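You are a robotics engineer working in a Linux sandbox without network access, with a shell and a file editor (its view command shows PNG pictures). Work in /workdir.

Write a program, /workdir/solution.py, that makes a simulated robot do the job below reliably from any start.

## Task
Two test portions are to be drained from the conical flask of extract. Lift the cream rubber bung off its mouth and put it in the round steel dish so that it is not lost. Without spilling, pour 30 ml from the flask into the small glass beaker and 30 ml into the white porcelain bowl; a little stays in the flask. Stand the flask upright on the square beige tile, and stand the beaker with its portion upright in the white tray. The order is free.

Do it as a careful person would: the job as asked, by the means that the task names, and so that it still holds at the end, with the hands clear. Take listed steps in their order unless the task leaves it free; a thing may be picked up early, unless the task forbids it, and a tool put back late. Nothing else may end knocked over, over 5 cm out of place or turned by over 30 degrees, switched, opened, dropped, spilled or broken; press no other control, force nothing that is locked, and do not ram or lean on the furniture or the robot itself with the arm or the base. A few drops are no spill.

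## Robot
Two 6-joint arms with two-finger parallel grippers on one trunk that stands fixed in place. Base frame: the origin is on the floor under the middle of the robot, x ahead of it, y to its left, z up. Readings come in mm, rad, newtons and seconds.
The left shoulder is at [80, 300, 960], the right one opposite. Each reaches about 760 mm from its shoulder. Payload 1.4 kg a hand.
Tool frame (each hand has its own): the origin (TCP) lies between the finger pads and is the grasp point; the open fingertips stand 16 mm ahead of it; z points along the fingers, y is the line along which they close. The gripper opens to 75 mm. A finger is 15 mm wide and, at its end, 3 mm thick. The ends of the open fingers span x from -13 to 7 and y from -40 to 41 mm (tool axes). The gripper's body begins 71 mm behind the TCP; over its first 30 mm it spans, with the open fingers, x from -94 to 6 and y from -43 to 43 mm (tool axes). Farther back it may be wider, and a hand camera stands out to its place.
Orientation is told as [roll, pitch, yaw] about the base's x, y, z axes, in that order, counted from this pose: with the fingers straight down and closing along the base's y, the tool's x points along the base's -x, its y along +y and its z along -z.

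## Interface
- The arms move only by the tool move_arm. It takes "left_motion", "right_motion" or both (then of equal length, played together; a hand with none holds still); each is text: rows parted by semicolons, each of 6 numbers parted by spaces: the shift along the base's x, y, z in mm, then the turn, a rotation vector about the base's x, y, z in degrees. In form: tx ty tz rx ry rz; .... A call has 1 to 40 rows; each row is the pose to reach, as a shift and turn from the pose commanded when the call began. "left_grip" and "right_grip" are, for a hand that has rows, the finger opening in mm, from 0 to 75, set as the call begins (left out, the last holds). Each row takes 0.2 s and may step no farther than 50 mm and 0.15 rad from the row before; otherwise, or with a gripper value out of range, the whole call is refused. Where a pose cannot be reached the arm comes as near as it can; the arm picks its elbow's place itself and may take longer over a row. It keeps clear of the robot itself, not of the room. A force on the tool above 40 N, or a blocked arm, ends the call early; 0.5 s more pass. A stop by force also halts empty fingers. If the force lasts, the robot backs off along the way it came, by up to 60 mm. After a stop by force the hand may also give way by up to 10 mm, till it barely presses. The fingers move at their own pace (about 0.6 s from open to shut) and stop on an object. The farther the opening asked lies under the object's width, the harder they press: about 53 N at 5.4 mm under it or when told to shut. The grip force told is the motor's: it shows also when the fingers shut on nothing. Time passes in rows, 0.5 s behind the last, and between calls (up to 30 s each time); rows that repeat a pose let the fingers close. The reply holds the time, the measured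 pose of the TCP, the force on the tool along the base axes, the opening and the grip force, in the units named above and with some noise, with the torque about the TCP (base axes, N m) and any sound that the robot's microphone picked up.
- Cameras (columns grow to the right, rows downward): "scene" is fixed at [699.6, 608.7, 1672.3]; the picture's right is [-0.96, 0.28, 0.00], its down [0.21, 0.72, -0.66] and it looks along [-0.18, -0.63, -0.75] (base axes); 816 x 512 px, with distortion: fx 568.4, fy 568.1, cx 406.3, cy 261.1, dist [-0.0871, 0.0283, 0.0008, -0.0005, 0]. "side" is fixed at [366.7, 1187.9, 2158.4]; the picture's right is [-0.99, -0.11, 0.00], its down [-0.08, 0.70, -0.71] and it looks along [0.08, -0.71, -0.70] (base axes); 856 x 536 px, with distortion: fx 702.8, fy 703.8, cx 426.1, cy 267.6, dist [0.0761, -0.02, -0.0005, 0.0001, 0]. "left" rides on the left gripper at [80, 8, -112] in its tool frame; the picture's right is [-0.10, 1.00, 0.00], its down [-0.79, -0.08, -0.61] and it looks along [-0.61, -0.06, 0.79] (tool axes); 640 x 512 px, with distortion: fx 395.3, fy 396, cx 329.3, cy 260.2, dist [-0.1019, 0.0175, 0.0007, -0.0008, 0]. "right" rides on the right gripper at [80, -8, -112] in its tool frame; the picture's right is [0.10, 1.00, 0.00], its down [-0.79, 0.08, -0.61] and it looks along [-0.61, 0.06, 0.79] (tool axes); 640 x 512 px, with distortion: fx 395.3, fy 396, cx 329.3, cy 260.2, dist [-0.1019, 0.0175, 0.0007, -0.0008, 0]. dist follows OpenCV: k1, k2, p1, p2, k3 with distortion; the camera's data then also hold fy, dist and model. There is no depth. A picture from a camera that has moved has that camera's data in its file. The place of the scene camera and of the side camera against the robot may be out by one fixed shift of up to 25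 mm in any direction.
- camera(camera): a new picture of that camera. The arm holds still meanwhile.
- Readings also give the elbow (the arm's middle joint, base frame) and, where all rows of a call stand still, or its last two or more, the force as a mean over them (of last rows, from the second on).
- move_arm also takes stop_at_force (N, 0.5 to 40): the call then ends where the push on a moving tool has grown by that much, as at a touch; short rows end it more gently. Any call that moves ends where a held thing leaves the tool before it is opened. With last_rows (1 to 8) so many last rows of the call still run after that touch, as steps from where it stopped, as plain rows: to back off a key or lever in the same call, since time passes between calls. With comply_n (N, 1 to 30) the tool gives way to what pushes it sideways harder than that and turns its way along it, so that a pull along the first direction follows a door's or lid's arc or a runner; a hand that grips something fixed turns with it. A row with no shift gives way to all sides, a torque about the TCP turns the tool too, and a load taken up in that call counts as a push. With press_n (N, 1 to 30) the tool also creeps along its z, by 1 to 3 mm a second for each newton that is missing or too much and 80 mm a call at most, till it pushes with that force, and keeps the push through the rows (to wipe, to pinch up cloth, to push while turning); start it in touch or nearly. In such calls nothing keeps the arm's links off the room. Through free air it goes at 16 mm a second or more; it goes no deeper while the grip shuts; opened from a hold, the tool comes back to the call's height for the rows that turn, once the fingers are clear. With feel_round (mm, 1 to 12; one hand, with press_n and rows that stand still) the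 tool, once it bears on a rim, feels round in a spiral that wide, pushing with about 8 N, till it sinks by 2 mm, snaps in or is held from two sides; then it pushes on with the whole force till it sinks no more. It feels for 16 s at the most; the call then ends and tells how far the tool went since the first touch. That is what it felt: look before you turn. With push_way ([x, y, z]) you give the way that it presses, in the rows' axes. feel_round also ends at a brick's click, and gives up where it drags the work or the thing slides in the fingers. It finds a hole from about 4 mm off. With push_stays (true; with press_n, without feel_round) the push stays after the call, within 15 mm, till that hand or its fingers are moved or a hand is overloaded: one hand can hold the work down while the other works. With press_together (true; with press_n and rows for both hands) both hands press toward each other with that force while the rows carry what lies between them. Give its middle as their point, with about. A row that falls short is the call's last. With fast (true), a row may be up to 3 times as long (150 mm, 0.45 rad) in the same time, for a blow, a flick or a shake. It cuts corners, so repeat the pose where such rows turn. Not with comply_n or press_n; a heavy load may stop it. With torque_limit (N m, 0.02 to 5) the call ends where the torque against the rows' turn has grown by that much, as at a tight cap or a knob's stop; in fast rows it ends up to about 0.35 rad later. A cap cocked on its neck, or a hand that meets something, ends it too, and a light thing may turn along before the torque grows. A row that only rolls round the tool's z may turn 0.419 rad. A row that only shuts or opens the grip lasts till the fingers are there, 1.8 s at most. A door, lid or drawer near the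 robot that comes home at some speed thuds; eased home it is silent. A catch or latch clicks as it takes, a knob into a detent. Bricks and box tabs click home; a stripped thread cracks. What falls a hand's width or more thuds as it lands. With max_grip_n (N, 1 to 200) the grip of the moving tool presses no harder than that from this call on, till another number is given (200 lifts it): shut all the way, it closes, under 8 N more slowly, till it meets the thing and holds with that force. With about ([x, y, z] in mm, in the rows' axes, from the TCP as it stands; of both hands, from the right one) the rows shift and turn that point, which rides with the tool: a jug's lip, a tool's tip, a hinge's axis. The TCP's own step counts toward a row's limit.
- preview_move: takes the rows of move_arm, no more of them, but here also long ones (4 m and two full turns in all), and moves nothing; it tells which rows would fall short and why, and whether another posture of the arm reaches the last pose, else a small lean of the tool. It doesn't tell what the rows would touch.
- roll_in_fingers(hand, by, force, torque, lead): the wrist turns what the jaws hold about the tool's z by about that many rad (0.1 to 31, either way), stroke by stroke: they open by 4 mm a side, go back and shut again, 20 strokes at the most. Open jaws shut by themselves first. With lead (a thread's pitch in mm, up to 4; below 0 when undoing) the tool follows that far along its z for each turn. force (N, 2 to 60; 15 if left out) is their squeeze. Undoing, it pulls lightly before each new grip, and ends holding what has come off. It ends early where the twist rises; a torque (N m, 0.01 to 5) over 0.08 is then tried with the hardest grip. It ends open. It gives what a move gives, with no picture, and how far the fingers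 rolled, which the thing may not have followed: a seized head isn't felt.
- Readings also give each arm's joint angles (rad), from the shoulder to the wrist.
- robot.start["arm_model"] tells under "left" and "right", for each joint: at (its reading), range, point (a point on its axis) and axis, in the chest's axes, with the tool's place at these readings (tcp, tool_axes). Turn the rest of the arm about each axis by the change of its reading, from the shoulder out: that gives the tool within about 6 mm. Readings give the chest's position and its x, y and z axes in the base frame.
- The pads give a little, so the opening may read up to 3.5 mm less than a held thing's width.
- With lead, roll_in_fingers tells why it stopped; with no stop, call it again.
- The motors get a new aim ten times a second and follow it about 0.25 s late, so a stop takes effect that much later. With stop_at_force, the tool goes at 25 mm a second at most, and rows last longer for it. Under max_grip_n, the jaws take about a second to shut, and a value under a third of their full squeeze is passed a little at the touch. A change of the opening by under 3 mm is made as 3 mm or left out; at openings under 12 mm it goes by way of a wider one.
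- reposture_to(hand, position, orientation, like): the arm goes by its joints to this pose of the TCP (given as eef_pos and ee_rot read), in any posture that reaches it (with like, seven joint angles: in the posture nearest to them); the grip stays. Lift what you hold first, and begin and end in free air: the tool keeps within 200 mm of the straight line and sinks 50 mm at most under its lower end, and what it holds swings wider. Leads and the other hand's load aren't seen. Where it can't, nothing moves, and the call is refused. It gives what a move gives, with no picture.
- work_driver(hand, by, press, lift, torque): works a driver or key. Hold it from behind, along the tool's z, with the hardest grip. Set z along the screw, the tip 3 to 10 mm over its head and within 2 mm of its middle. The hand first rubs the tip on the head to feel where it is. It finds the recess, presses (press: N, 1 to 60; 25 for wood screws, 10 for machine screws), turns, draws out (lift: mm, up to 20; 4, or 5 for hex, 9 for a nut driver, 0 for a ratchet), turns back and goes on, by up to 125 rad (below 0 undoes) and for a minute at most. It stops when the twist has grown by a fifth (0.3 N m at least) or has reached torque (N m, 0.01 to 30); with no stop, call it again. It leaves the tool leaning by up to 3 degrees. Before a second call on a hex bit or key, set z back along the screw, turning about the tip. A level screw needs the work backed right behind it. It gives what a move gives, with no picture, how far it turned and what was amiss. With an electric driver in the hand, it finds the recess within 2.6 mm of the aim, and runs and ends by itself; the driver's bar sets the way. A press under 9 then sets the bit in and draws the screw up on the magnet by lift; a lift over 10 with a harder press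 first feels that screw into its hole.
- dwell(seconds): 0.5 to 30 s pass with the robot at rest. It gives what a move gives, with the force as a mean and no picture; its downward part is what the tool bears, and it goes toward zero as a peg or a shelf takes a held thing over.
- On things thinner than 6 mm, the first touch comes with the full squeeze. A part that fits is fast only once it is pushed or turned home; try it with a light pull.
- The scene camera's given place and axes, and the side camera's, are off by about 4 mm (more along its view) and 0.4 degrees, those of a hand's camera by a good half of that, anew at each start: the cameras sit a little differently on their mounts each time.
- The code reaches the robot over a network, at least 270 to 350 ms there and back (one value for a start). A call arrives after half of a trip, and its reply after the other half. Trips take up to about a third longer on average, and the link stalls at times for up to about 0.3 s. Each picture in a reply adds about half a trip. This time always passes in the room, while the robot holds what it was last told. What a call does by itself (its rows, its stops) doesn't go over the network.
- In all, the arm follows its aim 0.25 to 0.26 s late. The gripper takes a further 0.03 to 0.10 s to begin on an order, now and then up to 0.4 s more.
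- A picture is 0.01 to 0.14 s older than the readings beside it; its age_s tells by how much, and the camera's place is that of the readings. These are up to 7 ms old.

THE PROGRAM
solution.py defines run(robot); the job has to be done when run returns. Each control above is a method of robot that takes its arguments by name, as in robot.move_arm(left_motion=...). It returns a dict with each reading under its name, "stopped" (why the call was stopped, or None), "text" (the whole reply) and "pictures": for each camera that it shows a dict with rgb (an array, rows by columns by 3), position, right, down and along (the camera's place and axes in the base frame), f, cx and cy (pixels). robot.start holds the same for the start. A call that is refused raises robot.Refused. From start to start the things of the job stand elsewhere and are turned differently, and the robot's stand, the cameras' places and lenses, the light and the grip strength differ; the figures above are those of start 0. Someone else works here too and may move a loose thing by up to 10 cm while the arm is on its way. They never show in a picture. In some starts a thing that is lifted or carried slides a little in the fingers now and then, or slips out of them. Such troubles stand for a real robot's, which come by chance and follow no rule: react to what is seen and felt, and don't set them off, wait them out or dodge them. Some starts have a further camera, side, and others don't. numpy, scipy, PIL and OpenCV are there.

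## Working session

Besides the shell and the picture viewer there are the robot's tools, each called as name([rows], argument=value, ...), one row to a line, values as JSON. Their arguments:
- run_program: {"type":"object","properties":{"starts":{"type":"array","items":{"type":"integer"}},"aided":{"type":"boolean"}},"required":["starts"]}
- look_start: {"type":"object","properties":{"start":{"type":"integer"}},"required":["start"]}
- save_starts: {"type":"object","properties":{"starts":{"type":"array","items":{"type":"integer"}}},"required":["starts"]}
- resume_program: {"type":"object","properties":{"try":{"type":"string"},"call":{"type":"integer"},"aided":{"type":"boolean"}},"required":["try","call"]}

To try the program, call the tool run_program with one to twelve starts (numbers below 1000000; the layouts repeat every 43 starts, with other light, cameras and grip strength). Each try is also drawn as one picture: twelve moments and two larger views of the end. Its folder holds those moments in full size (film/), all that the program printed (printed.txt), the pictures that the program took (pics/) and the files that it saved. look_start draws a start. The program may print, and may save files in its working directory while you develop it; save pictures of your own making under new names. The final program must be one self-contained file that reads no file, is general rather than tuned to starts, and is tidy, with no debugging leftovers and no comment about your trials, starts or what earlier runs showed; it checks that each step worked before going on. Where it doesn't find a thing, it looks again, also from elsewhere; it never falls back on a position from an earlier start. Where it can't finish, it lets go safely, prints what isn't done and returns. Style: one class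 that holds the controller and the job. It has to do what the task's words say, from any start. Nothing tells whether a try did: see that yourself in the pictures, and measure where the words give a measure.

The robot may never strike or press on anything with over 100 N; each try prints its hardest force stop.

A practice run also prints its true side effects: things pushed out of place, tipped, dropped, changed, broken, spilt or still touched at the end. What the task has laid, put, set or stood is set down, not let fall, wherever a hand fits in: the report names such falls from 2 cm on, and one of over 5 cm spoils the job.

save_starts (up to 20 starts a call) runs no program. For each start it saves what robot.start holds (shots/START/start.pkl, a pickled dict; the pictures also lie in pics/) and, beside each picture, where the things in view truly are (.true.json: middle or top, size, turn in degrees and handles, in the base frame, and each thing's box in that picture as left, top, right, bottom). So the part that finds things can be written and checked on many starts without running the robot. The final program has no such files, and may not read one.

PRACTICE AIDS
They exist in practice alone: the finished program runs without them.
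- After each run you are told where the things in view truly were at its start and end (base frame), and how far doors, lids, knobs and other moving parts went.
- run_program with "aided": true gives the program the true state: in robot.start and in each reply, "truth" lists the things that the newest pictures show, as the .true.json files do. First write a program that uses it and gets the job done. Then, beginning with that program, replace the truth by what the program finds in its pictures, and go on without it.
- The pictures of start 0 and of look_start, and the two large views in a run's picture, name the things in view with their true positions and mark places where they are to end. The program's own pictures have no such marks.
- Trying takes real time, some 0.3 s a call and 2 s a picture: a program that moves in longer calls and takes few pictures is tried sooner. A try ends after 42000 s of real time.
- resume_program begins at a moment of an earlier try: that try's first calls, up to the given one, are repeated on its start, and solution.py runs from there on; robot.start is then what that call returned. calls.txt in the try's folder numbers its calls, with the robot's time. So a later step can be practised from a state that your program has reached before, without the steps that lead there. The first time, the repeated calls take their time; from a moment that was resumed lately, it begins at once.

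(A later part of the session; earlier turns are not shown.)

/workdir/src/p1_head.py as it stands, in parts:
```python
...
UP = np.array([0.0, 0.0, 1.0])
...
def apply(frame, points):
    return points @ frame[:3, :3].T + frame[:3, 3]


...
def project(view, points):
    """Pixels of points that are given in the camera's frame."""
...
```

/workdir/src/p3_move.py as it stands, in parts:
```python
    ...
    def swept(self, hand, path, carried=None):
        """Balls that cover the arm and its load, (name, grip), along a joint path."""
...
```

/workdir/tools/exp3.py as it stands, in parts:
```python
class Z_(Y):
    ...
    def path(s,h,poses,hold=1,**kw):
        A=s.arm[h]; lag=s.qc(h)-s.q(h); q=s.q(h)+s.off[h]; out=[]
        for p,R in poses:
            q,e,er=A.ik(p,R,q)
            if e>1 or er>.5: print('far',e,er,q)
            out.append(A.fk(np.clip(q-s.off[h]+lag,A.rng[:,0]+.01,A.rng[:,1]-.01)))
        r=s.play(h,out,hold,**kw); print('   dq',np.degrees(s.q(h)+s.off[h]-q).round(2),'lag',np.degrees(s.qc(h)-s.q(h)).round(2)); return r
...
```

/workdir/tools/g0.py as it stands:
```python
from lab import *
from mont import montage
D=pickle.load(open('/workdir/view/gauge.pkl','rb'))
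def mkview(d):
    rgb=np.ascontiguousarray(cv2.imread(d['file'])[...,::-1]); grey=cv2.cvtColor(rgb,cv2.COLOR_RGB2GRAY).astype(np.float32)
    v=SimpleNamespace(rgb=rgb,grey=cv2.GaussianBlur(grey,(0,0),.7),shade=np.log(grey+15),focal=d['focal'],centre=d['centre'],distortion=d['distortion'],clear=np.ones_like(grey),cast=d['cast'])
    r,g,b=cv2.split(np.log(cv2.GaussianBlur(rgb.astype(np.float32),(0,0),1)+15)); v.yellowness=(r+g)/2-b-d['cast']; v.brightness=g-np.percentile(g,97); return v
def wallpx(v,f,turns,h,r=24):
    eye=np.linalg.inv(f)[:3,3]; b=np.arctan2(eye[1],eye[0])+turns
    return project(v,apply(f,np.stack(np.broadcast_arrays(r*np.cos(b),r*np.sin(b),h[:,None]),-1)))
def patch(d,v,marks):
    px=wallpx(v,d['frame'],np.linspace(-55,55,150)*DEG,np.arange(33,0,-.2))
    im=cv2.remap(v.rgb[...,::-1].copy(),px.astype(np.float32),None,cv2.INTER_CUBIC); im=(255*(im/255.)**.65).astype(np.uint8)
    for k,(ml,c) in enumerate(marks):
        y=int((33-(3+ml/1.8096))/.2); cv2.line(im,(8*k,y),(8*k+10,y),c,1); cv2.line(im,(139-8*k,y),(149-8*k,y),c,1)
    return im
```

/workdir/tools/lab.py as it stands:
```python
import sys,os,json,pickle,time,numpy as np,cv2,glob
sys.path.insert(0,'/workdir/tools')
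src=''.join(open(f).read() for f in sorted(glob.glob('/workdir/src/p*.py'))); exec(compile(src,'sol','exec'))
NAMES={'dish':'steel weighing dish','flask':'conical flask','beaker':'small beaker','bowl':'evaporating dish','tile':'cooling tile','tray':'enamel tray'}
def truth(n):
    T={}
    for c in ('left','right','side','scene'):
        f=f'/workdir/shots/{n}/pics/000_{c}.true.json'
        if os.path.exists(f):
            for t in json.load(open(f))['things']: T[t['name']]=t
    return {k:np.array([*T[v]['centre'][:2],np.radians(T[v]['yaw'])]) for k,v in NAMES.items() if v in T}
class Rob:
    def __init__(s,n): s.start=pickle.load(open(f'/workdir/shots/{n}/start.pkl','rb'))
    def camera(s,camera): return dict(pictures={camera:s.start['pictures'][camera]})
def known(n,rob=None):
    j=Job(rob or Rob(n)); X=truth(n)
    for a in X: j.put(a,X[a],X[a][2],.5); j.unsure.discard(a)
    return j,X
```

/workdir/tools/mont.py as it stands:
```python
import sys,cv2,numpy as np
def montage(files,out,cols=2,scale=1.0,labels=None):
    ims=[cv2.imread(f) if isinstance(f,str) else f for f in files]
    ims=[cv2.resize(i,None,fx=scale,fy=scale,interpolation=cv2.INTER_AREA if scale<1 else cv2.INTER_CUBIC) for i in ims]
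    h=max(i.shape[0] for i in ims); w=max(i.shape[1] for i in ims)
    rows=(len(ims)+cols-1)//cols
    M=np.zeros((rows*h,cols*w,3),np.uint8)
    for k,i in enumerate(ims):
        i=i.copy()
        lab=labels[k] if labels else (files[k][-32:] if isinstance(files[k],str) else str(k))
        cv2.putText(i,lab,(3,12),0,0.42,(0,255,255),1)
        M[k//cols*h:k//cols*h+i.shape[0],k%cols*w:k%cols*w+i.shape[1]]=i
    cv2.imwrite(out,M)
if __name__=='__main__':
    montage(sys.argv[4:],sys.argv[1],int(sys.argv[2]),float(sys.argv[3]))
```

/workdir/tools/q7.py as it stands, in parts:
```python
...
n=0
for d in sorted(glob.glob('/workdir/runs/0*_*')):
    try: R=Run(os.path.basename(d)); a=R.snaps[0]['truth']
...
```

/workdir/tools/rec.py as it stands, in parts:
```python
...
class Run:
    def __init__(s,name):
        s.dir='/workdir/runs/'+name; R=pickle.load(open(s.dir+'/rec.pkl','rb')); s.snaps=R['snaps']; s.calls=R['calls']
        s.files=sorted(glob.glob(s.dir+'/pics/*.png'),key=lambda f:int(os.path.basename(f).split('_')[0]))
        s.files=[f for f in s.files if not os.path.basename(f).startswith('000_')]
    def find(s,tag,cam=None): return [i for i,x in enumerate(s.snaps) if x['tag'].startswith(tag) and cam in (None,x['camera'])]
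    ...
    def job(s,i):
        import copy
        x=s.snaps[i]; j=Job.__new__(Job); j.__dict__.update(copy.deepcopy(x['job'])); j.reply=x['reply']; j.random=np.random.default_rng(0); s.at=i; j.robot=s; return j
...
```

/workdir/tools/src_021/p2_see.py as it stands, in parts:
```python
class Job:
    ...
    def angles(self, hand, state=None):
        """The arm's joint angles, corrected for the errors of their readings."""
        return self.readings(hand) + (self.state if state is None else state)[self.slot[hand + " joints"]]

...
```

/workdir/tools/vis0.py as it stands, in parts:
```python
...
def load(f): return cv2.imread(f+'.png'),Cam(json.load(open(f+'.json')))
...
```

```bash
cd /workdir; export OMP_NUM_THREADS=1 OPENBLAS_NUM_THREADS=1; cat > tools/h2.py <<'E'
from rec import *
R=Run('027_start42')
print(len(R.calls))
for k,c in enumerate(R.calls):
    if c[0]!='camera' and isinstance(c[2],dict) and ('out of reach' in c[2].get('text','') or any('out of reach' in d[2].get('text','') for d in R.calls[k+1:k+2])):
        print(k,c[0],{a:str(b)[:600] for a,b in c[1].items()}); print(c[2]['text'][:1500]); print()
j=R.job(135); print(j.arms['right'].__dict__.keys()); print(j.arms['right'].low,j.arms['right'].high) if hasattr(j.arms['right'],'low') else None
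E
cd tools; python h2.py; cd ..; cat src/p3_move.py
```

```text
220
140 move_arm {'right_motion': '-0.032 0.147 -1.015 -0.285 -0.332 -0.095;-0.452 0.158 -3.368 -0.961 -0.868 -0.280;-1.150 0.136 -6.832 -1.977 -1.673 -0.556;-1.998 0.240 -9.496 -3.253 -2.848 -0.832;-2.730 0.530 -10.015 -4.439 -4.130 -1.015;-3.499 0.824 -10.106 -5.626 -5.409 -1.197;-4.298 1.130 -9.750 -6.813 -6.684 -1.379;-5.128 1.443 -9.433 -8.002 -7.957 -1.561;-5.764 1.686 -9.238 -8.894 -8.911 -1.697;-6.222 1.841 -9.080 -9.489 -9.543 -1.789;-6.462 1.916 -8.993 -9.787 -9.859 -1.836;-6.462 1.916 -8.993 -9.787 -9.859 -1.836;-6.462 1.916 -8.993 -9.787 -9.859 -1.836'}
t: 235.4
left_eef_pos: [473.4, 166.8, 953.0]
left_ee_rot: [-0.024, -0.361, -1.486]
left_contact_force: [-5.7, 1.8, -2.4]
left_moment: [-0.05, -0.04, 0.04]
left_grip_width: 75.0
left_finger_force: 0.2
left_joint angles: [0.271, 0.616, 0.0, 1.107, 1.312, 1.225, -1.201]
left_elbow: [226.0, 254.1, 1175.0]
right_eef_pos: [505.0, 52.2, 861.4]
right_ee_rot: [-0.747, 0.085, 2.316]
right_contact_force: [0.3, -1.0, -0.4]
right_moment: [0.08, 0.18, 0.03]
right_grip_width: 36.7
right_finger_force: 53.1
right_joint angles: [0.771, 0.686, 0.0, 1.67, 0.038, 1.651, -1.609]
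right_elbow: [194.0, -170.0, 1164.0]
right hand out of reach, approached as far as the arm can: row 9 (row 9: the arm would meet the other arm; short by 2.0 mm and 0.052 rad)
right joints allow a turn about the tool's z of: [0.0, -0.349]
chest position: [0.0, 0.1, 960.1]
chest axes: [[1.0, 0.0, 0.0], [0.0, 1.0, 0.0], [0.0, 0.0, 1.0]]

202 move_arm {'right_motion': '2.205 -0.504 6.808 1.201 0.520 -0.255;3.972 0.369 10.751 2.569 1.313 -0.120;5.180 0.112 12.523 4.248 2.858 0.100;6.572 -0.503 12.330 6.340 5.068 0.420;7.877 -1.097 12.125 8.430 7.285 0.739;9.078 -1.688 13.025 10.517 9.508 1.059;10.006 -2.407 21.956 12.605 11.734 1.377;10.782 -3.124 31.388 14.690 13.969 1.693;11.275 -3.644 38.343 16.252 15.651 1.928;11.555 -3.992 42.939 17.293 16.775 2.083;11.644 -4.199 45.279 17.813 17.339 2.160;11.644 -4.199 45.279 17.813 17.339 2.160;11.644 -4.199 45.279 17.813 17.339 2.160'}
t: 316.6
left_eef_pos: [473.4, 166.8, 953.1]
left_ee_rot: [-0.024, -0.361, -1.486]
left_contact_force: [-6.9, 1.0, -1.8]
left_moment: [0.0, -0.03, 0.05]
left_grip_width: 75.0
left_finger_force: 0.0
left_joint angles: [0.271, 0.616, 0.0, 1.107, 1.312, 1.225, -1.201]
left_elbow: [226.0, 254.1, 1175.0]
right_eef_pos: [505.3, 51.9, 859.0]
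right_ee_rot: [-0.764, 0.239, 2.272]
right_contact_force: [-1.8, -1.3, -0.6]
right_moment: [0.03, 0.08, -0.03]
right_grip_width: 36.7
right_finger_force: 53.1
right_joint angles: [0.817, 0.719, 0.0, 1.679, -0.019, 1.822, -1.653]
right_elbow: [193.1, -158.0, 1159.2]
right hand out of reach, approached as far as the arm can: row 2 (row 2: the arm would meet the other arm; short by 4.0 mm and 0.035 rad)
right joints allow a turn about the tool's z of: [0.0, -0.349]
chest position: [0.0, 0.1, 960.1]
chest axes: [[1.0, 0.0, 0.0], [0.0, 1.0, 0.0], [0.0, 0.0, 1.0]]

203 move_arm {'right_motion': '2.417 1.221 8.648 1.601 0.442 0.052;2.936 2.014 11.055 3.089 1.766 0.451;4.102 1.865 11.815 5.195 3.891 0.851;5.859 1.086 11.430 7.959 6.789 1.273;7.361 0.260 15.857 10.720 9.697 1.692;8.515 -0.667 26.618 13.479 12.616 2.109;9.396 -1.597 38.872 16.234 15.549 2.520;10.079 -2.452 50.736 18.986 18.496 2.926;10.561 -3.223 62.150 21.736 21.458 3.325;10.841 -3.904 73.059 24.485 24.435 3.715;10.922 -4.488 83.412 27.233 27.426 4.096;10.827 -4.959 87.598 29.705 30.903 4.259;10.656 -5.253 89.645 32.138 34.529 4.313;10.347 -5.412 98.085 34.927 37.564 4.620;9.860 -5.460 105.789 37.724 40.608 4.914;9.202 -'}
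t: 317.6
left_eef_pos: [473.4, 166.8, 953.1]
left_ee_rot: [-0.024, -0.361, -1.486]
left_contact_force: [-4.6, 1.7, -1.4]
left_moment: [0.01, -0.03, 0.01]
left_grip_width: 75.0
left_finger_force: 0.0
left_joint angles: [0.271, 0.616, 0.0, 1.107, 1.312, 1.225, -1.201]
left_elbow: [226.0, 254.1, 1175.0]
right_eef_pos: [505.2, 51.9, 858.9]
right_ee_rot: [-0.764, 0.239, 2.272]
right_contact_force: [-2.8, -2.5, -1.5]
right_moment: [0.01, 0.05, 0.03]
right_grip_width: 36.7
right_finger_force: 52.9
right_joint angles: [0.817, 0.719, 0.0, 1.679, -0.019, 1.824, -1.653]
right_elbow: [192.9, -157.9, 1157.9]
right hand out of reach, approached as far as the arm can: row 1 (row 1: the arm would meet the other arm; short by 8.0 mm and 0.035 rad)
right joints allow a turn about the tool's z of: [0.0, -0.349]
chest position: [0.0, 0.1, 960.1]
chest axes: [[1.0, 0.0, 0.0], [0.0, 1.0, 0.0], [0.0, 0.0, 1.0]]

204 move_arm {'right_motion': '1.492 -0.086 3.986 0.965 0.542 0.012;3.182 1.217 8.701 2.209 1.083 0.347;3.912 1.385 9.657 3.522 2.429 0.836;4.634 1.547 11.138 5.276 4.235 1.478;5.072 1.635 12.862 7.033 6.053 2.110;5.467 1.595 15.259 8.797 7.884 2.679;6.791 1.157 20.126 10.587 9.722 2.964;7.799 0.548 25.275 12.377 11.574 3.239;8.489 -0.232 30.708 14.167 13.439 3.506;8.863 -1.181 36.427 15.958 15.316 3.764;10.142 -1.077 42.712 17.754 17.173 4.027;11.103 -1.208 49.319 19.548 19.042 4.285;11.745 -1.574 56.244 21.338 20.922 4.540;12.067 -2.174 63.487 23.124 22.813 4.792;12.068 -3.006 71.042 24.905 24.714 5.044;11.748 -4.069 78.9'}
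t: 318.8
left_eef_pos: [473.4, 166.8, 953.1]
left_ee_rot: [-0.024, -0.361, -1.486]
left_contact_force: [-6.0, 1.0, -2.0]
left_moment: [0.01, -0.02, 0.05]
left_grip_width: 75.0
left_finger_force: 0.1
left_joint angles: [0.271, 0.616, 0.0, 1.107, 1.312, 1.225, -1.201]
left_elbow: [226.0, 254.1, 1175.0]
right_eef_pos: [505.2, 51.9, 858.9]
right_ee_rot: [-0.764, 0.239, 2.272]
right_contact_force: [-2.3, -1.9, -1.4]
right_moment: [0.05, 0.05, -0.02]
right_grip_width: 36.7
right_finger_force: 52.8
right_joint angles: [0.817, 0.719, 0.0, 1.679, -0.019, 1.824, -1.653]
right_elbow: [192.9, -157.9, 1157.9]
right hand out of reach, approached as far as the arm can: row 1 (row 1: the arm would meet the other arm; short by 5.0 mm and 0.017 rad)
right joints allow a turn about the tool's z of: [0.0, -0.349]
chest position: [0.0, 0.1, 960.1]
chest axes: [[1.0, 0.0, 0.0], [0.0, 1.0, 0.0], [0.0, 0.0, 1.0]]

dict_keys(['zero', 'limits', 'points', 'axes', 'home', 'told_mount', 'mount', 'aim', 'held', 'grip', 'origin', 'weight'])

    # ------------------------------------------------------------ moving

    def solve(self, hand, goal, seed=None, slack=0.0):
        """True joint angles that put the tool at goal with room left for the joints' lag, or None."""
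        arm = self.arms[hand]
        angles, reached = solve_arm(arm, goal @ np.linalg.inv(self.offset(hand)),
                                    self.angles(hand) if seed is None else seed)
        read = angles - self.state[self.slot[hand + " joints"]]
        told = read + self.sag(hand, angles, arm.weight)
        low, high = arm.limits.T
        inside = all(((value > low + slack) & (value < high - slack)).all() for value in (angles, read, told))
        return angles if reached and inside else None

    def solve_all(self, hand, goals, seed=None, slack=0.0):
        """The joint path through a row of poses, or None."""
        path = []
        for goal in goals:
            seed = self.solve(hand, goal, seed, slack)
            if seed is None:
                return None
            path.append(seed)
        return path

    def sag(self, hand, angles, weight):
        """How far the joints give under the weight (N) of what the hand holds."""
        arm = self.arms[hand]
        if not weight or not arm.held:
            return np.zeros(6)
        tool, points, axes = chain(arm, angles)
        centre = apply(tool @ self.in_hand(arm.held), UP * 0.33 * BULK[arm.held][-1][1])
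        return (np.cross(centre - points, UP * weight) * axes).sum(1) / STIFFNESS

    def swept(self, hand, path, carried=None):
        """Balls that cover the arm and its load, (name, grip), along a joint path."""
        name = self.arms[hand].held
        name, grip = carried or (name, name and self.in_hand(name))
        balls = []
        for angles in path:
            tool, points, _ = chain(self.arms[hand], angles)
            tool = tool @ self.offset(hand)
            balls += [moved_balls(tool, hand_balls(held_width(name, grip) if name else 75)), link_balls(points)]
            if name:
                balls.append(moved_balls(tool @ grip, thing_balls(name)))
        return np.vstack(balls)

    def room(self, hand, path, ignore=(), carried=None):
        """The least distance from the arm and its load to anything else, along a joint path."""
        name = carried[0] if carried else self.arms[hand].held
        balls = self.swept(hand, path, carried)
        distances = [np.inf if "bench" in ignore else (balls[:, 2] - balls[:, 3]).min() - self.bench()]
        for other in self.anchor:
            if other != name and other not in ignore and not self.holder(other):
                topped = other == "flask" and self.capped
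                distances.append(ball_distance(other, self.where(other), balls, topped * BUNG_HEIGHT))
        if "arm" not in ignore:
            other = HANDS[hand == "left"]
            distances.append(apart(balls, self.swept(other, [self.angles(other)])) - ARM_GAP)
        return min(distances)

    def send(self, hand, aims, **options):
        """Have an arm's motors follow a row of joint angles, as the readings count them."""
        arm = self.arms[hand]
        for first in range(0, len(aims), 40):
            origin, part = chain(arm, arm.aim)[0], aims[first:first + 40]
            rows = [gap(chain(arm, aim)[0], origin) / [1, 1, 1, DEG, DEG, DEG] for aim in part]
            before = self.readings(hand)
            self.reply = self.robot.move_arm(
                **{hand + "_motion": ";".join(" ".join(f"{value:.3f}" for value in row) for row in rows)}, **options)
            self.loosen(hand + " joints", 0.3 * DEG * np.sqrt(np.linalg.norm(self.readings(hand) - before)))
            self.loosen(hand, np.array([1, 1, 1, 0, 0, 0]) * np.sqrt(np.linalg.norm(self.readings(hand) - before)))
            short = self.reply["stopped"] or any("out of reach" in key for key in self.reply)
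            arm.aim = self.readings(hand) if short else part[-1]
            if short and "now the measured" not in self.reply["text"]:
                arm.aim = arm.aim + self.sag(hand, self.angles(hand), arm.weight)
            if arm.held and (self.opening(hand) < SHUT or "left the tool" in str(self.reply["stopped"])):
                name = arm.held
                self.release(hand, None)
                self.unsure.add(name)
                raise InterruptedError(f"the {name} slipped out of the fingers")
            if short:
                return False
        return True

    def release(self, hand, support):
        """Take in that a hand's thing now stands on a support, right under where it was held."""
        arm = self.arms[hand]
        self.support[arm.held] = support
        self.put(arm.held, self.where(arm.held)[:3, 3], 0, 3)
        arm.held, arm.weight = None, 0.0

    def follow(self, hand, path, weight=None, rest=2, **options):
        """Go through true joint angles, aiming ahead for the load and the friction; whether the tool got there.

        With weight, the load that the arm is to bear changes to that on the way.
        """
        arm, last = self.arms[hand], self.angles(hand)
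        error = last - self.readings(hand)
        excess = arm.aim - self.readings(hand) - self.sag(hand, last, arm.weight)
        play = np.clip(excess, -FRICTION, FRICTION)
        bias = excess - play
        weights = np.linspace(arm.weight, arm.weight if weight is None else weight, len(path) + 1)[1:]
        aims = []
        for angles, load in zip(path, weights):
            play = np.clip(play + 3 * (angles - last), -FRICTION, FRICTION)
            bias = bias * np.exp(-np.abs(angles - last).max() / 0.5)
            aim = angles - error + self.sag(hand, angles, load) + play + bias
            aims.append(np.clip(aim, *(arm.limits + [-0.025, 0.025]).T))
            last = angles
        arm.weight = weights[-1]
        sent = self.send(hand, aims + aims[-1:] * rest, **options)
        return sent and np.linalg.norm(gap(chain(arm, last)[0], chain(arm, self.angles(hand))[0])[:3]) < 25

    def run_path(self, hand, path, speed=None, **options):
        """Follow a joint path at a pace that suits what the hand holds."""
        speed = speed or (14 if self.arms[hand].held else 26)
        return self.follow(hand, paced(self.arms[hand], [self.angles(hand)] + list(path), speed), **options)

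    def straight(self, hand, goal, speed=8, **options):
        """Go the short way to a pose nearby."""
        path = self.solve_all(hand, swing(self.arms[hand].points[0], self.tool(hand), goal))
        return path is not None and self.run_path(hand, path, speed, **options)

    def settle(self, hand, goal, within=1.5):
        """Correct the tool's pose until it is within so many mm of goal or is held up; gives what is left."""
        error = np.full(6, np.inf)
        for attempt in range(4):
            before, error = error, gap(goal, self.tool(hand))
            left = max(np.linalg.norm(error[:3]), 150 * np.linalg.norm(error[3:]))
            held_up = left > 7 and np.linalg.norm((error - before)[:3]) < 0.3 * left
            angles = self.solve(hand, goal)
            if left < within or held_up or attempt == 3 or angles is None:
                return left
            self.follow(hand, np.linspace(self.angles(hand), angles, 3 + int(left / 10))[1:])

    def route(self, hand, goal, margin=15, ignore=()):
        """A joint path to goal that keeps clear of everything, or None."""
        base, start = self.arms[hand].points[0], self.tool(hand)
        end = self.solve(hand, goal)
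        if end is None:
            return None
        here, there = (self.room(hand, [angles], ignore) - 2 for angles in (self.angles(hand), end))
        margin = min(margin, here, max(there, 3))

        def drawn_back(frame, height, pull):
            out = (frame[:3, 3] - base) * [1, 1, 0]
            pull = np.clip(np.linalg.norm(out) - 330, 0, pull)
            return shifted(frame, UP * max(self.bench() + height - frame[2, 3], 0) - pull * out / np.linalg.norm(out))

        for height in (0, 100, 120, 140, 190, 240, 290, 340):
            for pull in (0, 60, 130, 220):
                stops = [start, drawn_back(start, height, pull), drawn_back(goal, height, pull), goal]
                path = self.solve_all(hand, [frame for a, b in zip(stops, stops[1:]) for frame in swing(base, a, b)])
                if path is not None and self.room(hand, path, ignore) >= margin:
                    return path
        return None

    def travel(self, hand, goal, **options):
        """Go to a pose by a clear way."""
        path = self.route(hand, goal, **options)
        return path is not None and self.run_path(hand, path)

    def grip(self, hand, opening, force=200):
        """Move the fingers while the arm keeps still; gives the opening that they stop at."""
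        rows = 6 if opening == 0 else 3
        self.send(hand, [self.arms[hand].aim] * rows, **{hand + "_grip": opening}, max_grip_n=force)
        return self.opening(hand)

    def heading(self, hand, point):
        """The direction from an arm's first joint to a point."""
        return np.arctan2(*(np.asarray(point)[1::-1] - self.arms[hand].points[0][1::-1]))

    def rest_pose(self, hand):
        """Drawn back from the bench, with the hand's camera on the things."""
        side = 1 if hand == "left" else -1
        return pose([330, 285 * side, self.bench() + 235], pointing(-20 * DEG * side, 52 * DEG))

    def withdraw(self, hand):
        """Take an arm out of the way; with a load, back over where that stood."""
        arm, goal = self.arms[hand], self.rest_pose(hand)
        if arm.held:
            goal = self.lifted(arm.origin[1] @ np.linalg.inv(self.in_hand(arm.held)))
        return np.linalg.norm(gap(goal, self.tool(hand))[:3]) < 20 or self.travel(hand, goal)

    def vantage(self, hand, point, distance, elevation, turn=0.0):
        """The pose from which a hand's camera has a point in the clear part of its picture."""
        heading = self.heading(hand, point) + turn
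        axes = pointing(heading, elevation + 19 * DEG)
        return pose(point - distance * pointing(heading, elevation)[:, 2] - axes @ self.arms[hand].mount[:3, 3], axes)

    def survey(self):
        """Draw the arms back and find all the things, looking from further places if need be."""
        for hand in HANDS:
            self.withdraw(hand)
        views = [self.take_view(camera) for camera in self.fixed + list(HANDS)]
        for view in views[-2:]:
            self.check_mount(view)
        self.discover(views)
        for turn, dip in ((15, 62), (-25, 62), (0, 42), (-35, 45)):
            if not self.unsure:
                break
            for hand, side in zip(HANDS, (1, -1)):
                frame = self.rest_pose(hand)
                self.travel(hand, pose(frame[:3, 3], pointing((turn - 20) * DEG * side, dip * DEG)))
            self.discover([self.take_view(camera) for camera in self.fixed + list(HANDS)])
        if self.unsure:
            raise RuntimeError("could not find the " + " and the ".join(sorted(self.unsure)))
```

```bash
cd /workdir; export OMP_NUM_THREADS=1 OPENBLAS_NUM_THREADS=1; grep -n "ARM_GAP" src/*.py; grep -n "def hand_balls" -A32 src/p1_head.py; grep -n "def apart" -A8 src/p1_head.py; cat > tools/h2.py <<'E'
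from rec import *
for d in sorted(glob.glob('/workdir/runs/0*')):
    name=os.path.basename(d)
    if name[:3]<'010' or not os.path.exists(d+'/rec.pkl'): continue
    try: R=Run(name)
    except Exception: continue
    meet=[k for k,c in enumerate(R.calls) if isinstance(c[2],dict) and 'would meet' in c[2].get('text','')]
    out=[]
    for ves in ('beaker','bowl'):
        ii=[i for i in R.find('gauge '+ves,'left') if float(R.snaps[i]['tag'].split()[2])>60]
        if not ii: continue
        try:
            j=R.job(ii[-1]); a=j.swept('left',[j.angles('left')]); b=j.swept('right',[j.angles('right')])
        except Exception as e: continue
        Dm=np.linalg.norm(a[:,None,:3]-b[None,:,:3],axis=2)-a[:,None,3]-b[None,:,3]; p,q=np.unravel_index(Dm.argmin(),Dm.shape)
        out.append('%s %.0f (%d/%d,%d/%d)'%(ves,Dm.min(),p,len(a),q,len(b)))
        if meet: print(a[p].round(),b[q].round())
    if out and (meet or min(float(o.split()[1]) for o in out)<62): print(name,out,[R.calls[k][2]['text'].split('would meet')[1][:30] for k in meet])
E
cd tools; python h2.py
```

```text
src/p1_head.py:94:ARM_GAP = 35.0
src/p3_move.py:58:            distances.append(apart(balls, self.swept(other, [self.angles(other)])) - ARM_GAP)
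src/p5_pour.py:62:                if apart(balls, busy) > ARM_GAP + 8 and not ((balls[:, 0] > 610) & (balls[:, 1] > 260)).any():
267:def hand_balls(opening):
268-    """Balls (x, y, z, radius) that cover the hand, in the tool's frame."""
269-    corners = np.vstack([finger_points(opening, side) for side in (1, -1)])
270-    return np.vstack([np.c_[corners, np.ones(len(corners))], HAND_BALLS])
271-
272-
273-def link_balls(points):
274-    """Balls that cover the links between the joints."""
275-    share = np.linspace(0, 1, 6)[:, None]
276-    centres = np.vstack([points[i] + share * (points[i + 1] - points[i]) for i in range(1, 5)])
277-    return np.c_[centres, np.full(len(centres), 42.0)]
278-
279-
280-def moved_balls(frame, balls):
281-    return np.c_[apply(frame, balls[:, :3]), balls[:, 3]]
282-
283-
284-def apart(balls, others):
285-    """The least distance between two sets of balls."""
286-    return (cdist(balls[:, :3], others[:, :3]) - balls[:, 3:] - others[:, 3]).min()
287-
288-
289-def in_sight(eye, points, balls):
290-    """For each point, whether the way to it from the eye misses all the balls."""
291-    rays, centres = points - eye, balls[:, :3] - eye
292-    share = np.clip(rays @ centres.T / np.square(rays).sum(1)[:, None], 0, 1)
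293-    return (np.linalg.norm(share[..., None] * rays[:, None] - centres, axis=2) > balls[:, 3]).all(1)
294-
295-
296-def thing_balls(name):
297-    """Balls that cover a carried thing, in its own frame."""
298-    levels = {"flask": [(33, 8, 8), (24, 35, 12), (14, 70, 14), (4, 100, 15), (14, 134, 5)],
299-              "beaker": [(19, 6, 6), (15, 35, 11), (22, 67, 6)], "bung": [(14, 5, 5), (11, 21, 5)]}[name]
284:def apart(balls, others):
285-    """The least distance between two sets of balls."""
286-    return (cdist(balls[:, :3], others[:, :3]) - balls[:, 3:] - others[:, 3]).min()
287-
288-
289-def in_sight(eye, points, balls):
290-    """For each point, whether the way to it from the eye misses all the balls."""
291-    rays, centres = points - eye, balls[:, :3] - eye
292-    share = np.clip(rays @ centres.T / np.square(rays).sum(1)[:, None], 0, 1)
012_start0 ['beaker 58 (19/73,40/123)', 'bowl 73 (22/73,66/123)'] []
012_start1 ['beaker 67 (22/73,40/123)', 'bowl 44 (19/73,40/123)'] []
012_start12 ['beaker 59 (19/73,40/123)', 'bowl 70 (22/73,66/123)'] []
012_start13 ['beaker 58 (22/73,40/123)', 'bowl 97 (19/73,74/123)'] []
012_start15 ['beaker 44 (22/73,40/123)', 'bowl 53 (19/73,40/123)'] []
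012_start18 ['beaker 49 (19/73,40/123)', 'bowl 46 (22/73,66/123)'] []
012_start24 ['beaker 46 (19/73,40/123)', 'bowl 86 (19/73,40/123)'] []
012_start25 ['beaker 58 (22/73,40/123)', 'bowl 45 (19/73,40/123)'] []
012_start27 ['beaker 55 (18/73,40/123)', 'bowl 48 (22/73,66/123)'] []
012_start5 ['beaker 44 (19/73,40/123)', 'bowl 51 (22/73,40/123)'] []
012_start8 ['beaker 54 (22/73,40/123)', 'bowl 41 (19/73,40/123)'] []
015_start0 ['beaker 59 (24/73,66/123)'] []
015_start15 ['beaker 61 (27/73,66/123)', 'bowl 46 (22/73,66/123)'] []
015_start6 ['beaker 95 (22/73,66/123)', 'bowl 54 (19/73,40/123)'] []
015_start8 ['beaker 43 (24/73,66/123)', 'bowl 69 (19/73,66/123)'] []
016_start47 ['beaker 76 (19/73,40/123)', 'bowl 48 (22/73,66/123)'] []
016_start48 ['beaker 48 (19/73,40/123)', 'bowl 49 (19/73,40/123)'] []
016_start50 ['beaker 62 (22/73,66/123)', 'bowl 42 (19/73,40/123)'] []
016_start53 ['beaker 56 (24/73,66/123)', 'bowl 61 (22/73,66/123)'] []
016_start54 ['beaker 56 (27/73,66/123)', 'bowl 57 (19/73,40/123)'] []
016_start57 ['beaker 74 (19/73,40/123)', 'bowl 47 (22/73,66/123)'] []
016_start66 ['beaker 66 (19/73,40/123)', 'bowl 49 (19/73,40/123)'] []
017_start55 ['beaker 54 (32/73,66/123)', 'bowl 75 (19/73,40/123)'] []
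017_start56 ['beaker 75 (22/73,40/123)', 'bowl 56 (19/73,40/123)'] []
017_start64 ['beaker 53 (27/73,66/123)', 'bowl 73 (22/73,66/123)'] []
017_start73 ['beaker 69 (27/73,66/123)', 'bowl 56 (22/73,66/123)'] []
017_start74 ['beaker 79 (22/73,40/123)', 'bowl 41 (19/73,66/123)'] []
017_start76 ['beaker 54 (27/73,66/123)', 'bowl 45 (19/73,66/123)'] []
017_start78 ['beaker 51 (24/73,66/123)', 'bowl 63 (22/73,66/123)'] []
017_start88 ['beaker 60 (19/73,40/123)', 'bowl 53 (19/73,66/123)'] []
019_start44 ['beaker 56 (27/73,66/123)', 'bowl 52 (22/73,66/123)'] []
019_start51 ['beaker 55 (27/73,66/123)', 'bowl 46 (19/73,40/123)'] []
[4.220e+02 2.100e+02 1.019e+03 1.000e+00] [ 391.  122. 1003.   42.]
[4.220e+02 3.900e+01 1.046e+03 1.000e+00] [ 404.  -40. 1008.   42.]
019_start65 ['beaker 52 (27/73,66/123)', 'bowl 46 (27/73,66/123)'] [' the other arm; short by 4.0 m', ' the other arm; short by 9.0 m', ' the other arm; short by 7.0 m']
019_start71 ['beaker 51 (19/73,66/123)', 'bowl 56 (19/73,66/123)'] []
019_start76 ['beaker 51 (27/73,66/123)', 'bowl 37 (22/73,66/123)'] []
019_start80 ['beaker 53 (27/73,66/123)', 'bowl 37 (19/73,40/123)'] []
020_start142 ['beaker 68 (19/73,40/123)', 'bowl 58 (19/73,40/123)'] []
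020_start154 ['beaker 51 (24/73,66/123)', 'bowl 44 (19/73,40/123)'] []
020_start197 ['beaker 61 (18/73,40/123)', 'bowl 52 (24/73,66/123)'] []
020_start99 ['beaker 58 (27/73,66/123)', 'bowl 51 (19/73,66/123)'] []
027_start0 ['beaker 35 (24/73,66/123)', 'bowl 54 (19/73,40/123)'] []
027_start10 ['beaker 63 (24/73,66/123)', 'bowl 58 (22/73,66/123)'] []
027_start14 ['beaker 50 (24/73,66/123)', 'bowl 50 (22/73,66/123)'] []
027_start22 ['beaker 59 (24/73,66/123)', 'bowl 49 (19/73,66/123)'] []
027_start28217 ['beaker 58 (27/73,66/123)', 'bowl 48 (19/73,40/123)'] []
027_start29 ['beaker 53 (27/73,66/123)', 'bowl 58 (22/73,66/123)'] []
027_start29086 ['beaker 51 (18/73,40/123)', 'bowl 41 (19/73,40/123)'] []
027_start3 ['beaker 61 (19/73,40/123)', 'bowl 92 (22/73,66/123)'] []
027_start34 ['beaker 52 (24/73,66/123)', 'bowl 49 (19/73,40/123)'] []
027_start37 ['beaker 62 (27/73,66/123)', 'bowl 39 (19/73,40/123)'] []
[4.910e+02 2.140e+02 1.034e+03 1.000e+00] [ 494.  119. 1026.   42.]
[437. 150. 942.   1.] [424.  98. 915.  15.]
027_start42 ['beaker 53 (27/73,66/123)', 'bowl 44 (19/73,40/123)'] [' the other arm; short by 2.0 m', ' the other arm; short by 4.0 m', ' the other arm; short by 8.0 m', ' the other arm; short by 5.0 m']
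```

```bash
cd /workdir; cat tools/mk.sh tools/fin.sh; ls tools; cat tools/dev.py 2>/dev/null; sed -n 1,54p src/p1_head.py; sed -n 85,130p src/p1_head.py; sed -n 255,266p src/p1_head.py; grep -n "^def chain" -A16 src/p1_head.py
```

```text
cd /workdir; (cat src/p*.py tools/dev.py $1; echo "LIMIT=$2"; cat tools/dog.py) > solution.py
cd /workdir; (cat src/p*.py; printf '\n\ndef run(robot):\n    Job(robot).work()\n') > solution.py
c1.py
c2.py
c3.py
c4.py
c5.py
cal1.py
cal2.py
cal3.py
cal_finger.py
cl.py
crop.py
dev.py
dog.py
e1.py
e_cal.py
e_grasp.py
ed.py
exp2.py
exp3.py
exp_base.py
fin.sh
fit0.py
g0.py
g1.py
g2.py
g3.py
g4.py
g5.py
g6.py
g7.py
g8.py
g9.py
h1.py
h2.py
k1.py
kin.py
lab.py
lay.py
lg.sh
list.py
m1.py
m2.py
m3.py
mk.sh
mock.py
mock0.py
mockrun.py
mont.py
q1.py
q10.py
q11.py
q12.py
q13.py
q14.py
q15.py
q2.py
q3.py
q4.py
q5.py
q6.py
q7.py
q8.py
q9.py
rec.py
replay.py
res.py
src_012
src_015
src_016b
src_017
src_019
src_021
sum.sh
t1.py
t2.py
t3.py
t4.py
t5.py
t_search.py
t_show.py
v1.py
v10.py
v11.py
v12.py
v13.py
v2.py
v3.py
v4.py
v5.py
v6.py
v7.py
v8.py
v9.py
vis0.py
x_cal.py
x_dump.py
x_e1.py
x_job.py
x_job019.py
x_pour1.py
x_pour2.py
x_reach.py


# ======================= development harness
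import json,pickle,time,copy,traceback,os
NAMES={'dish':'steel weighing dish','flask':'conical flask','beaker':'small beaker','bowl':'evaporating dish','tile':'cooling tile','tray':'enamel tray','bung':'rubber bung'}
class Rec:
    def __init__(s,robot):
        s.r=robot; s.start=robot.start; s.Refused=getattr(robot,'Refused',Exception); s.calls=[]; s.npic=0; s.truth={}; s.t=0; s.note(s.start)
        if len(s.start.get('pictures',{}))<3: s.start=pickle.load(open('/workdir/shots/0/start.pkl','rb'))
    def note(s,r):
        for t in r.get('truth') or []: s.truth[t['name']]=t
        s.t=r.get('t',s.t)
    def __getattr__(s,name):
        f=getattr(s.r,name)
        def g(**k):
            if len(s.calls)>1500: raise SystemExit('too many calls')
            r=f(**k); s.note(r); s.npic+=name=='camera'
            s.calls.append((name,k,{a:({c:{x:y for x,y in p.items() if x!='rgb'} for c,p in b.items()} if a=='pictures' else b) for a,b in r.items()},time.time())); return r
        return g
def layout(robot):
    T={t['name']:t for t in robot.start.get('truth') or []}
    for n in range(40):
        for t in json.load(open(f'/workdir/shots/{n}/pics/000_scene.true.json'))['things']:
            if t['name']=='conical flask' and 'conical flask' in T and np.linalg.norm(np.subtract(t['centre'],T[t['name']]['centre']))<2: return n
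class Dev(Job):
    def __init__(s,robot):
        Job.__init__(s,robot); s.snaps=[]; s.logf=open('log.txt','w'); s.t0=time.time(); s.depth=0; s.tag=''
    def log(s,*a):
        print('%4d %6.1f #%d p%d'%(time.time()-s.t0,s.robot.t,len(s.robot.calls),s.robot.npic),' '*s.depth,*a,file=s.logf,flush=True)
    def take_view(s,camera):
        v=Job.take_view(s,camera)
        s.snaps.append(dict(k=s.robot.npic,call=len(s.robot.calls),camera=camera,tag=s.tag,t=s.robot.t,truth=copy.deepcopy(s.robot.truth),
            job=copy.deepcopy({k:x for k,x in s.__dict__.items() if k not in('robot','snaps','logf','reply','random') and not callable(x)}),reply={k:x for k,x in s.reply.items() if k!='pictures'}))
        return v
    def errors(s):
        out=''
        for n in s.anchor:
            t=s.robot.truth.get(NAMES[n])
            if t:
                F=s.where(n); c=apply(F,UP*BULK[n][-1][1]/2); out+=' %s%s'%(n[:2]+n[-1],(c-t['centre']).round().astype(int).tolist())
                if s.holder(n): out+=' tilt %.1f/%s'%(np.degrees(np.arccos(F[2,2])),t.get('tilt'))
        return out.replace(', ',',')
    def look(s,*h):
        V=Job.look(s,*h); held=[(x,a) for x,a in s.arms.items() if a.held]
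        s.log('look',''.join(x[0] for x in h),s.errors(),'|',' '.join('%s %.2f'%(n[:2]+n[-1],s.presence(V,n)[0]) for n in s.anchor),*['slip %.1f'%slippage(a.grip,s.in_hand(a.held)) for x,a in held]); return V
    def gauge(s,v):
        t=s.tilt()/DEG if s.holder('flask') else 0; s.tag='gauge %s %.1f'%(v,t); k=len(s.snaps)
        try: r=super().gauge(v)
        finally: s.tag=''
        x=''; T=s.robot.truth.get(NAMES['flask']); V=s.robot.truth.get(NAMES[v])
        if T and V and t>60:
            F=s.where('flask'); d=F[:3,2]*[1,1,0]; d/=np.linalg.norm(d); m=np.subtract(T['centre'],V['centre'])+69*F[:3,2]; x='lip %d %d %d'%(m@d,np.cross(d,m)[2],m[2]-16.5-BULK[v][0][1]/2)
        s.log('GAUGE',v,'%.1f/%s'%(t,T and T.get('tilt')),'%.1f'%r,'est %.1f'%s.portions[v],'snap',k,x); return r
    def attempt(s,step):
        def g():
            try: step()
            except InterruptedError as e: s.log('TROUBLE',e); raise
        Job.attempt(g)
    def send(s,hand,aims,**o):
        r=Job.send(s,hand,aims,**o)
        if not r: s.log('SHORT',s.reply['stopped'],[k for k in s.reply if 'reach' in k])
        return r
    def save(s): pickle.dump(dict(snaps=s.snaps,calls=s.robot.calls),open('rec.pkl','wb'))
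def traced(cls,names):
    for nm in names:
        def mk(nm,f):
            def g(s,*a,**k):
                s.depth+=1
                try: r=f(s,*a,**k)
                finally: s.depth-=1
                x=''
                if a and isinstance(a[0],str) and a[0] in HANDS:
                    T=s.tool(a[0]); x='%s dip %.0f w %.1f'%(T[:3,3].round().astype(int).tolist(),-np.degrees(np.arcsin(T[2,2])),s.opening(a[0]))
                    if len(a)>1 and np.shape(a[1])==(4,4): e=gap(a[1],T); x+=' err %s %.1f'%(e[:3].round(1).tolist(),np.degrees(np.linalg.norm(e[3:])))
                if nm=='take_position' and r: x=str(r)[9:].replace('np.float64','').split('path')[0]
                s.log(nm,*[y for y in a if isinstance(y,str)],'->',round(float(r),1) if isinstance(r,(float,np.floating)) else r if isinstance(r,(bool,np.bool_,type(None))) else '.',x); return r
            return g
        if hasattr(cls,nm): setattr(cls,nm,mk(nm,getattr(cls,nm)))
traced(Dev,['travel','straight','settle','reach_for','grip','pick','stand','lower','set_down','locate','look_again','stow_bung','tip','arrange','shift_thing','survey','pour','take_position','carry'])
def main(robot):
    job=(WRAP(Dev) if 'WRAP' in globals() else Dev)(Rec(robot))
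    try: script(job)
    except Exception: job.log(traceback.format_exc()); print(traceback.format_exc()[-600:])
    finally: job.log('end'); job.save()
"""Drain two 30 ml portions from a conical flask with a two-armed robot.

Lengths are in mm and poses are 4 x 4 matrices in the base frame. One Kalman filter holds the
places of the things together with the errors of the cameras and of the arms' joint readings;
every picture refines it by fitting the things' contours.
"""
from itertools import islice
from types import SimpleNamespace

import cv2
import numpy as np
from scipy.spatial.distance import cdist

UP = np.array([0.0, 0.0, 1.0])
HANDS = ("left", "right")
JOINTS = [0, 1, 3, 4, 5, 6]
DEG = np.pi / 180

# The bench: height of its top, and the part of it where the job's things are looked for.
BENCH = 788.0
WORK_AREA = ((430, 880), (-440, 480))

# Each thing as a stack of (half width, height), the widest first; all but two are round.
BULK = {
    "tray": [(90, 22)],
    "tile": [(75, 12)],
    "bowl": [(43, 33)],
    "dish": [(43, 34)],
    "flask": [(41, 45), (33, 75), (26, 105), (20, 138)],
    "beaker": [(28, 72)],
    "bung": [(20, 26)],
}
STANDING = ("tray", "tile", "bowl", "dish", "flask", "beaker")
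HALF_SIDES = {"tray": (129.8, 89.8), "tile": (74.8, 74.8)}
FLASK_HEIGHT, BUNG_HEIGHT, LIP_RADIUS = 138.0, 26.0, 16.5
# How high over the bench a thing stands on each support.
FLOORS = {None: 0.0, "tile": 12.0, "tray": 3.0, "dish": 2.0, "flask": FLASK_HEIGHT}
GOALS = {"bung": "dish", "flask": "tile", "beaker": "tray"}
# The share of its contour that must show for a thing to count as seen; much looks a little like a bung.
SEEN = {"bung": 0.66, "flask": 0.38, "beaker": 0.38}
# With less than this share showing, a thing is no longer where it was.
GONE = 0.15

# How a thing is taken: the squeeze (N), its weight (N), and the holds, the best
# first: height of the tool's point, how far that stops short of the axis, dip of the fingers.
GRASPS = {
    "bung": SimpleNamespace(force=20, weight=0.3,
                            holds=((18, 2, 24), (18, 2, 34), (18, 3, 14), (25, 0, 72), (25, 0, 55))),
    "flask": SimpleNamespace(force=200, weight=2.05,
                             holds=((108, 5, 18), (108, 5, 26), (108, 5, 34), (109, 6, 10), (116, 8, 3),
                                    (114, 11.5, 5))),
    "beaker": SimpleNamespace(force=25, weight=0.5,
                              holds=((46, 0, 42), (46, 0, 52), (54, 0, 35), (46, 0, 62), (58, 3, 28))),
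}

# The arm: stiffness (N mm / rad) and friction (as an angle of lag) of its joints.
STIFFNESS = np.array([80e3, 80e3, 80e3, 10e3, 10e3, 10e3])
FRICTION = np.array([0.18, 0.65, 0.5, 0.4, 0.32, 0.3]) * DEG
# The elbow stays bent by this much (rad), lest it snap through.
LEAST_BEND = 0.38
# What a plan leaves to spare of each joint's range, more so for a pour, and the gap that the arms keep between them.
SLACK = np.array([0.02, 0.02, 0.12, 0.02, 0.02, 0.02])
POUR_SLACK = np.array([0.02, 0.02, 0.19, 0.02, 0.02, 0.02])
ARM_GAP = 35.0
# With less than this opening, the fingers hold nothing.
SHUT = 15.0
# Corners of a finger (tool x, distance from its pad, tool z).
FINGER = np.array([[4, 0, 17], [-7, 0, 16], [-7, 3, 16], [3, 8, -7], [-22, 0, 0], [-22, 6, 0],
                   [-36, 0, -19], [-36, 12, -19], [4, 16, -30], [-52, 0, -43], [-52, 20, -43],
                   [5, 25, -52], [4, 25, -65], [4, 0, -62], [-30, 25, -62], [-65, 25, -62],
                   [-65, 0, -62]], float)
# The outer and the inner edge of a finger as its camera sees them.
FINGER_EDGES = (np.array([[6.1, 21.1, -44.9], [5.9, 7.4, -11.4], [5.9, 2.9, 13.6]]),
                np.array([[-7.7, 0, 12.9], [-15.6, 0, 4.5], [-20.6, 0, -2.7], [-38.7, 0, -32.7]]))
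# The rest of the hand, with its camera, as balls (tool x, y, z, radius).
HAND_BALLS = np.array([[x, y, -84, 15] for x in (-8, -44, -80) for y in (-36, 0, 36)]
                      + [[-43, 0, z, 34] for z in (-120, -150, -180)]
                      + [[80, 0, -116, 25], [50, 0, -125, 10], [20, 0, -135, 10]], float)


# ---------------------------------------------------------------- geometry

def rotation(vector):
    return cv2.Rodrigues(np.asarray(vector, float))[0]


def rotation_vector(matrix):
    return cv2.Rodrigues(np.ascontiguousarray(matrix[:3, :3]))[0].ravel()


def pose(position=(0, 0, 0), turn=(0, 0, 0)):
    """A pose from a position and a rotation vector or matrix."""
    result = np.eye(4)
    result[:3, :3] = turn if np.ndim(turn) == 2 else rotation(turn)
    result[:3, 3] = position
    return result


def apply(frame, points):
    return points @ frame[:3, :3].T + frame[:3, 3]


def slippage(before, after):
    """How far a thing has moved in the fingers between two grips; one is as far as it may."""
    change = gap(np.linalg.inv(after), np.linalg.inv(before))
    return max(np.linalg.norm(change[:3]) / 13, np.linalg.norm(change[3:]) / (11 * DEG))


def finger_points(opening, side):
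    return (FINGER + [0, opening / 2, 0]) * [1, side, 1]


185:def chain(arm, angles):
186-    """The tool's pose, and a point on each joint with its axis."""
187-    turn, shift = np.eye(3), np.zeros(3)
188-    points, axes = np.empty((6, 3)), np.empty((6, 3))
189-    for i in range(6):
190-        points[i], axes[i] = turn @ arm.points[i] + shift, turn @ arm.axes[i]
191-        turn = turn @ rotation(arm.axes[i] * (angles[i] - arm.zero[i]))
192-        shift = points[i] - turn @ arm.points[i]
193-    return pose(shift, turn) @ arm.home, points, axes
194-
195-
196-def solve_arm(arm, goal, angles):
197-    """Joint angles that bring the tool nearest to goal, and whether they reach it."""
198-    scale = np.array([1, 1, 1, 200, 200, 200])
199-    for _ in range(30):
200-        tool, points, axes = chain(arm, angles)
201-        error = gap(goal, tool) * scale
```

```bash
cd /workdir; export OMP_NUM_THREADS=1 OPENBLAS_NUM_THREADS=1; cat > tools/h3.py <<'E'
from g0 import *
D=pickle.load(open('/workdir/view/gauge%s.pkl'%sys.argv[1],'rb'))
ims=[];labs=[]
for w in sys.argv[2:]:
    for d in [d for d in D if d['name']==sys.argv[1]+'_start'+w and d['ves']=='bowl'][-9:-2]:
        v=mkview(d); p=project(v,apply(d['frame'],UP*25)); im=v.rgb[...,::-1].copy()
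        ims.append(cv2.getRectSubPix(im,(124,124),(float(p[0]),float(p[1])))[::-1,::-1].copy()); labs.append('%s %.0f'%(d['tag'][-5:],d['old']))
montage(ims,'/workdir/view/a.png',7,1.5,labs)
E
cd tools; python h3.py 027 0 37 20 28217 29086 34
```

```text
(no output)
```

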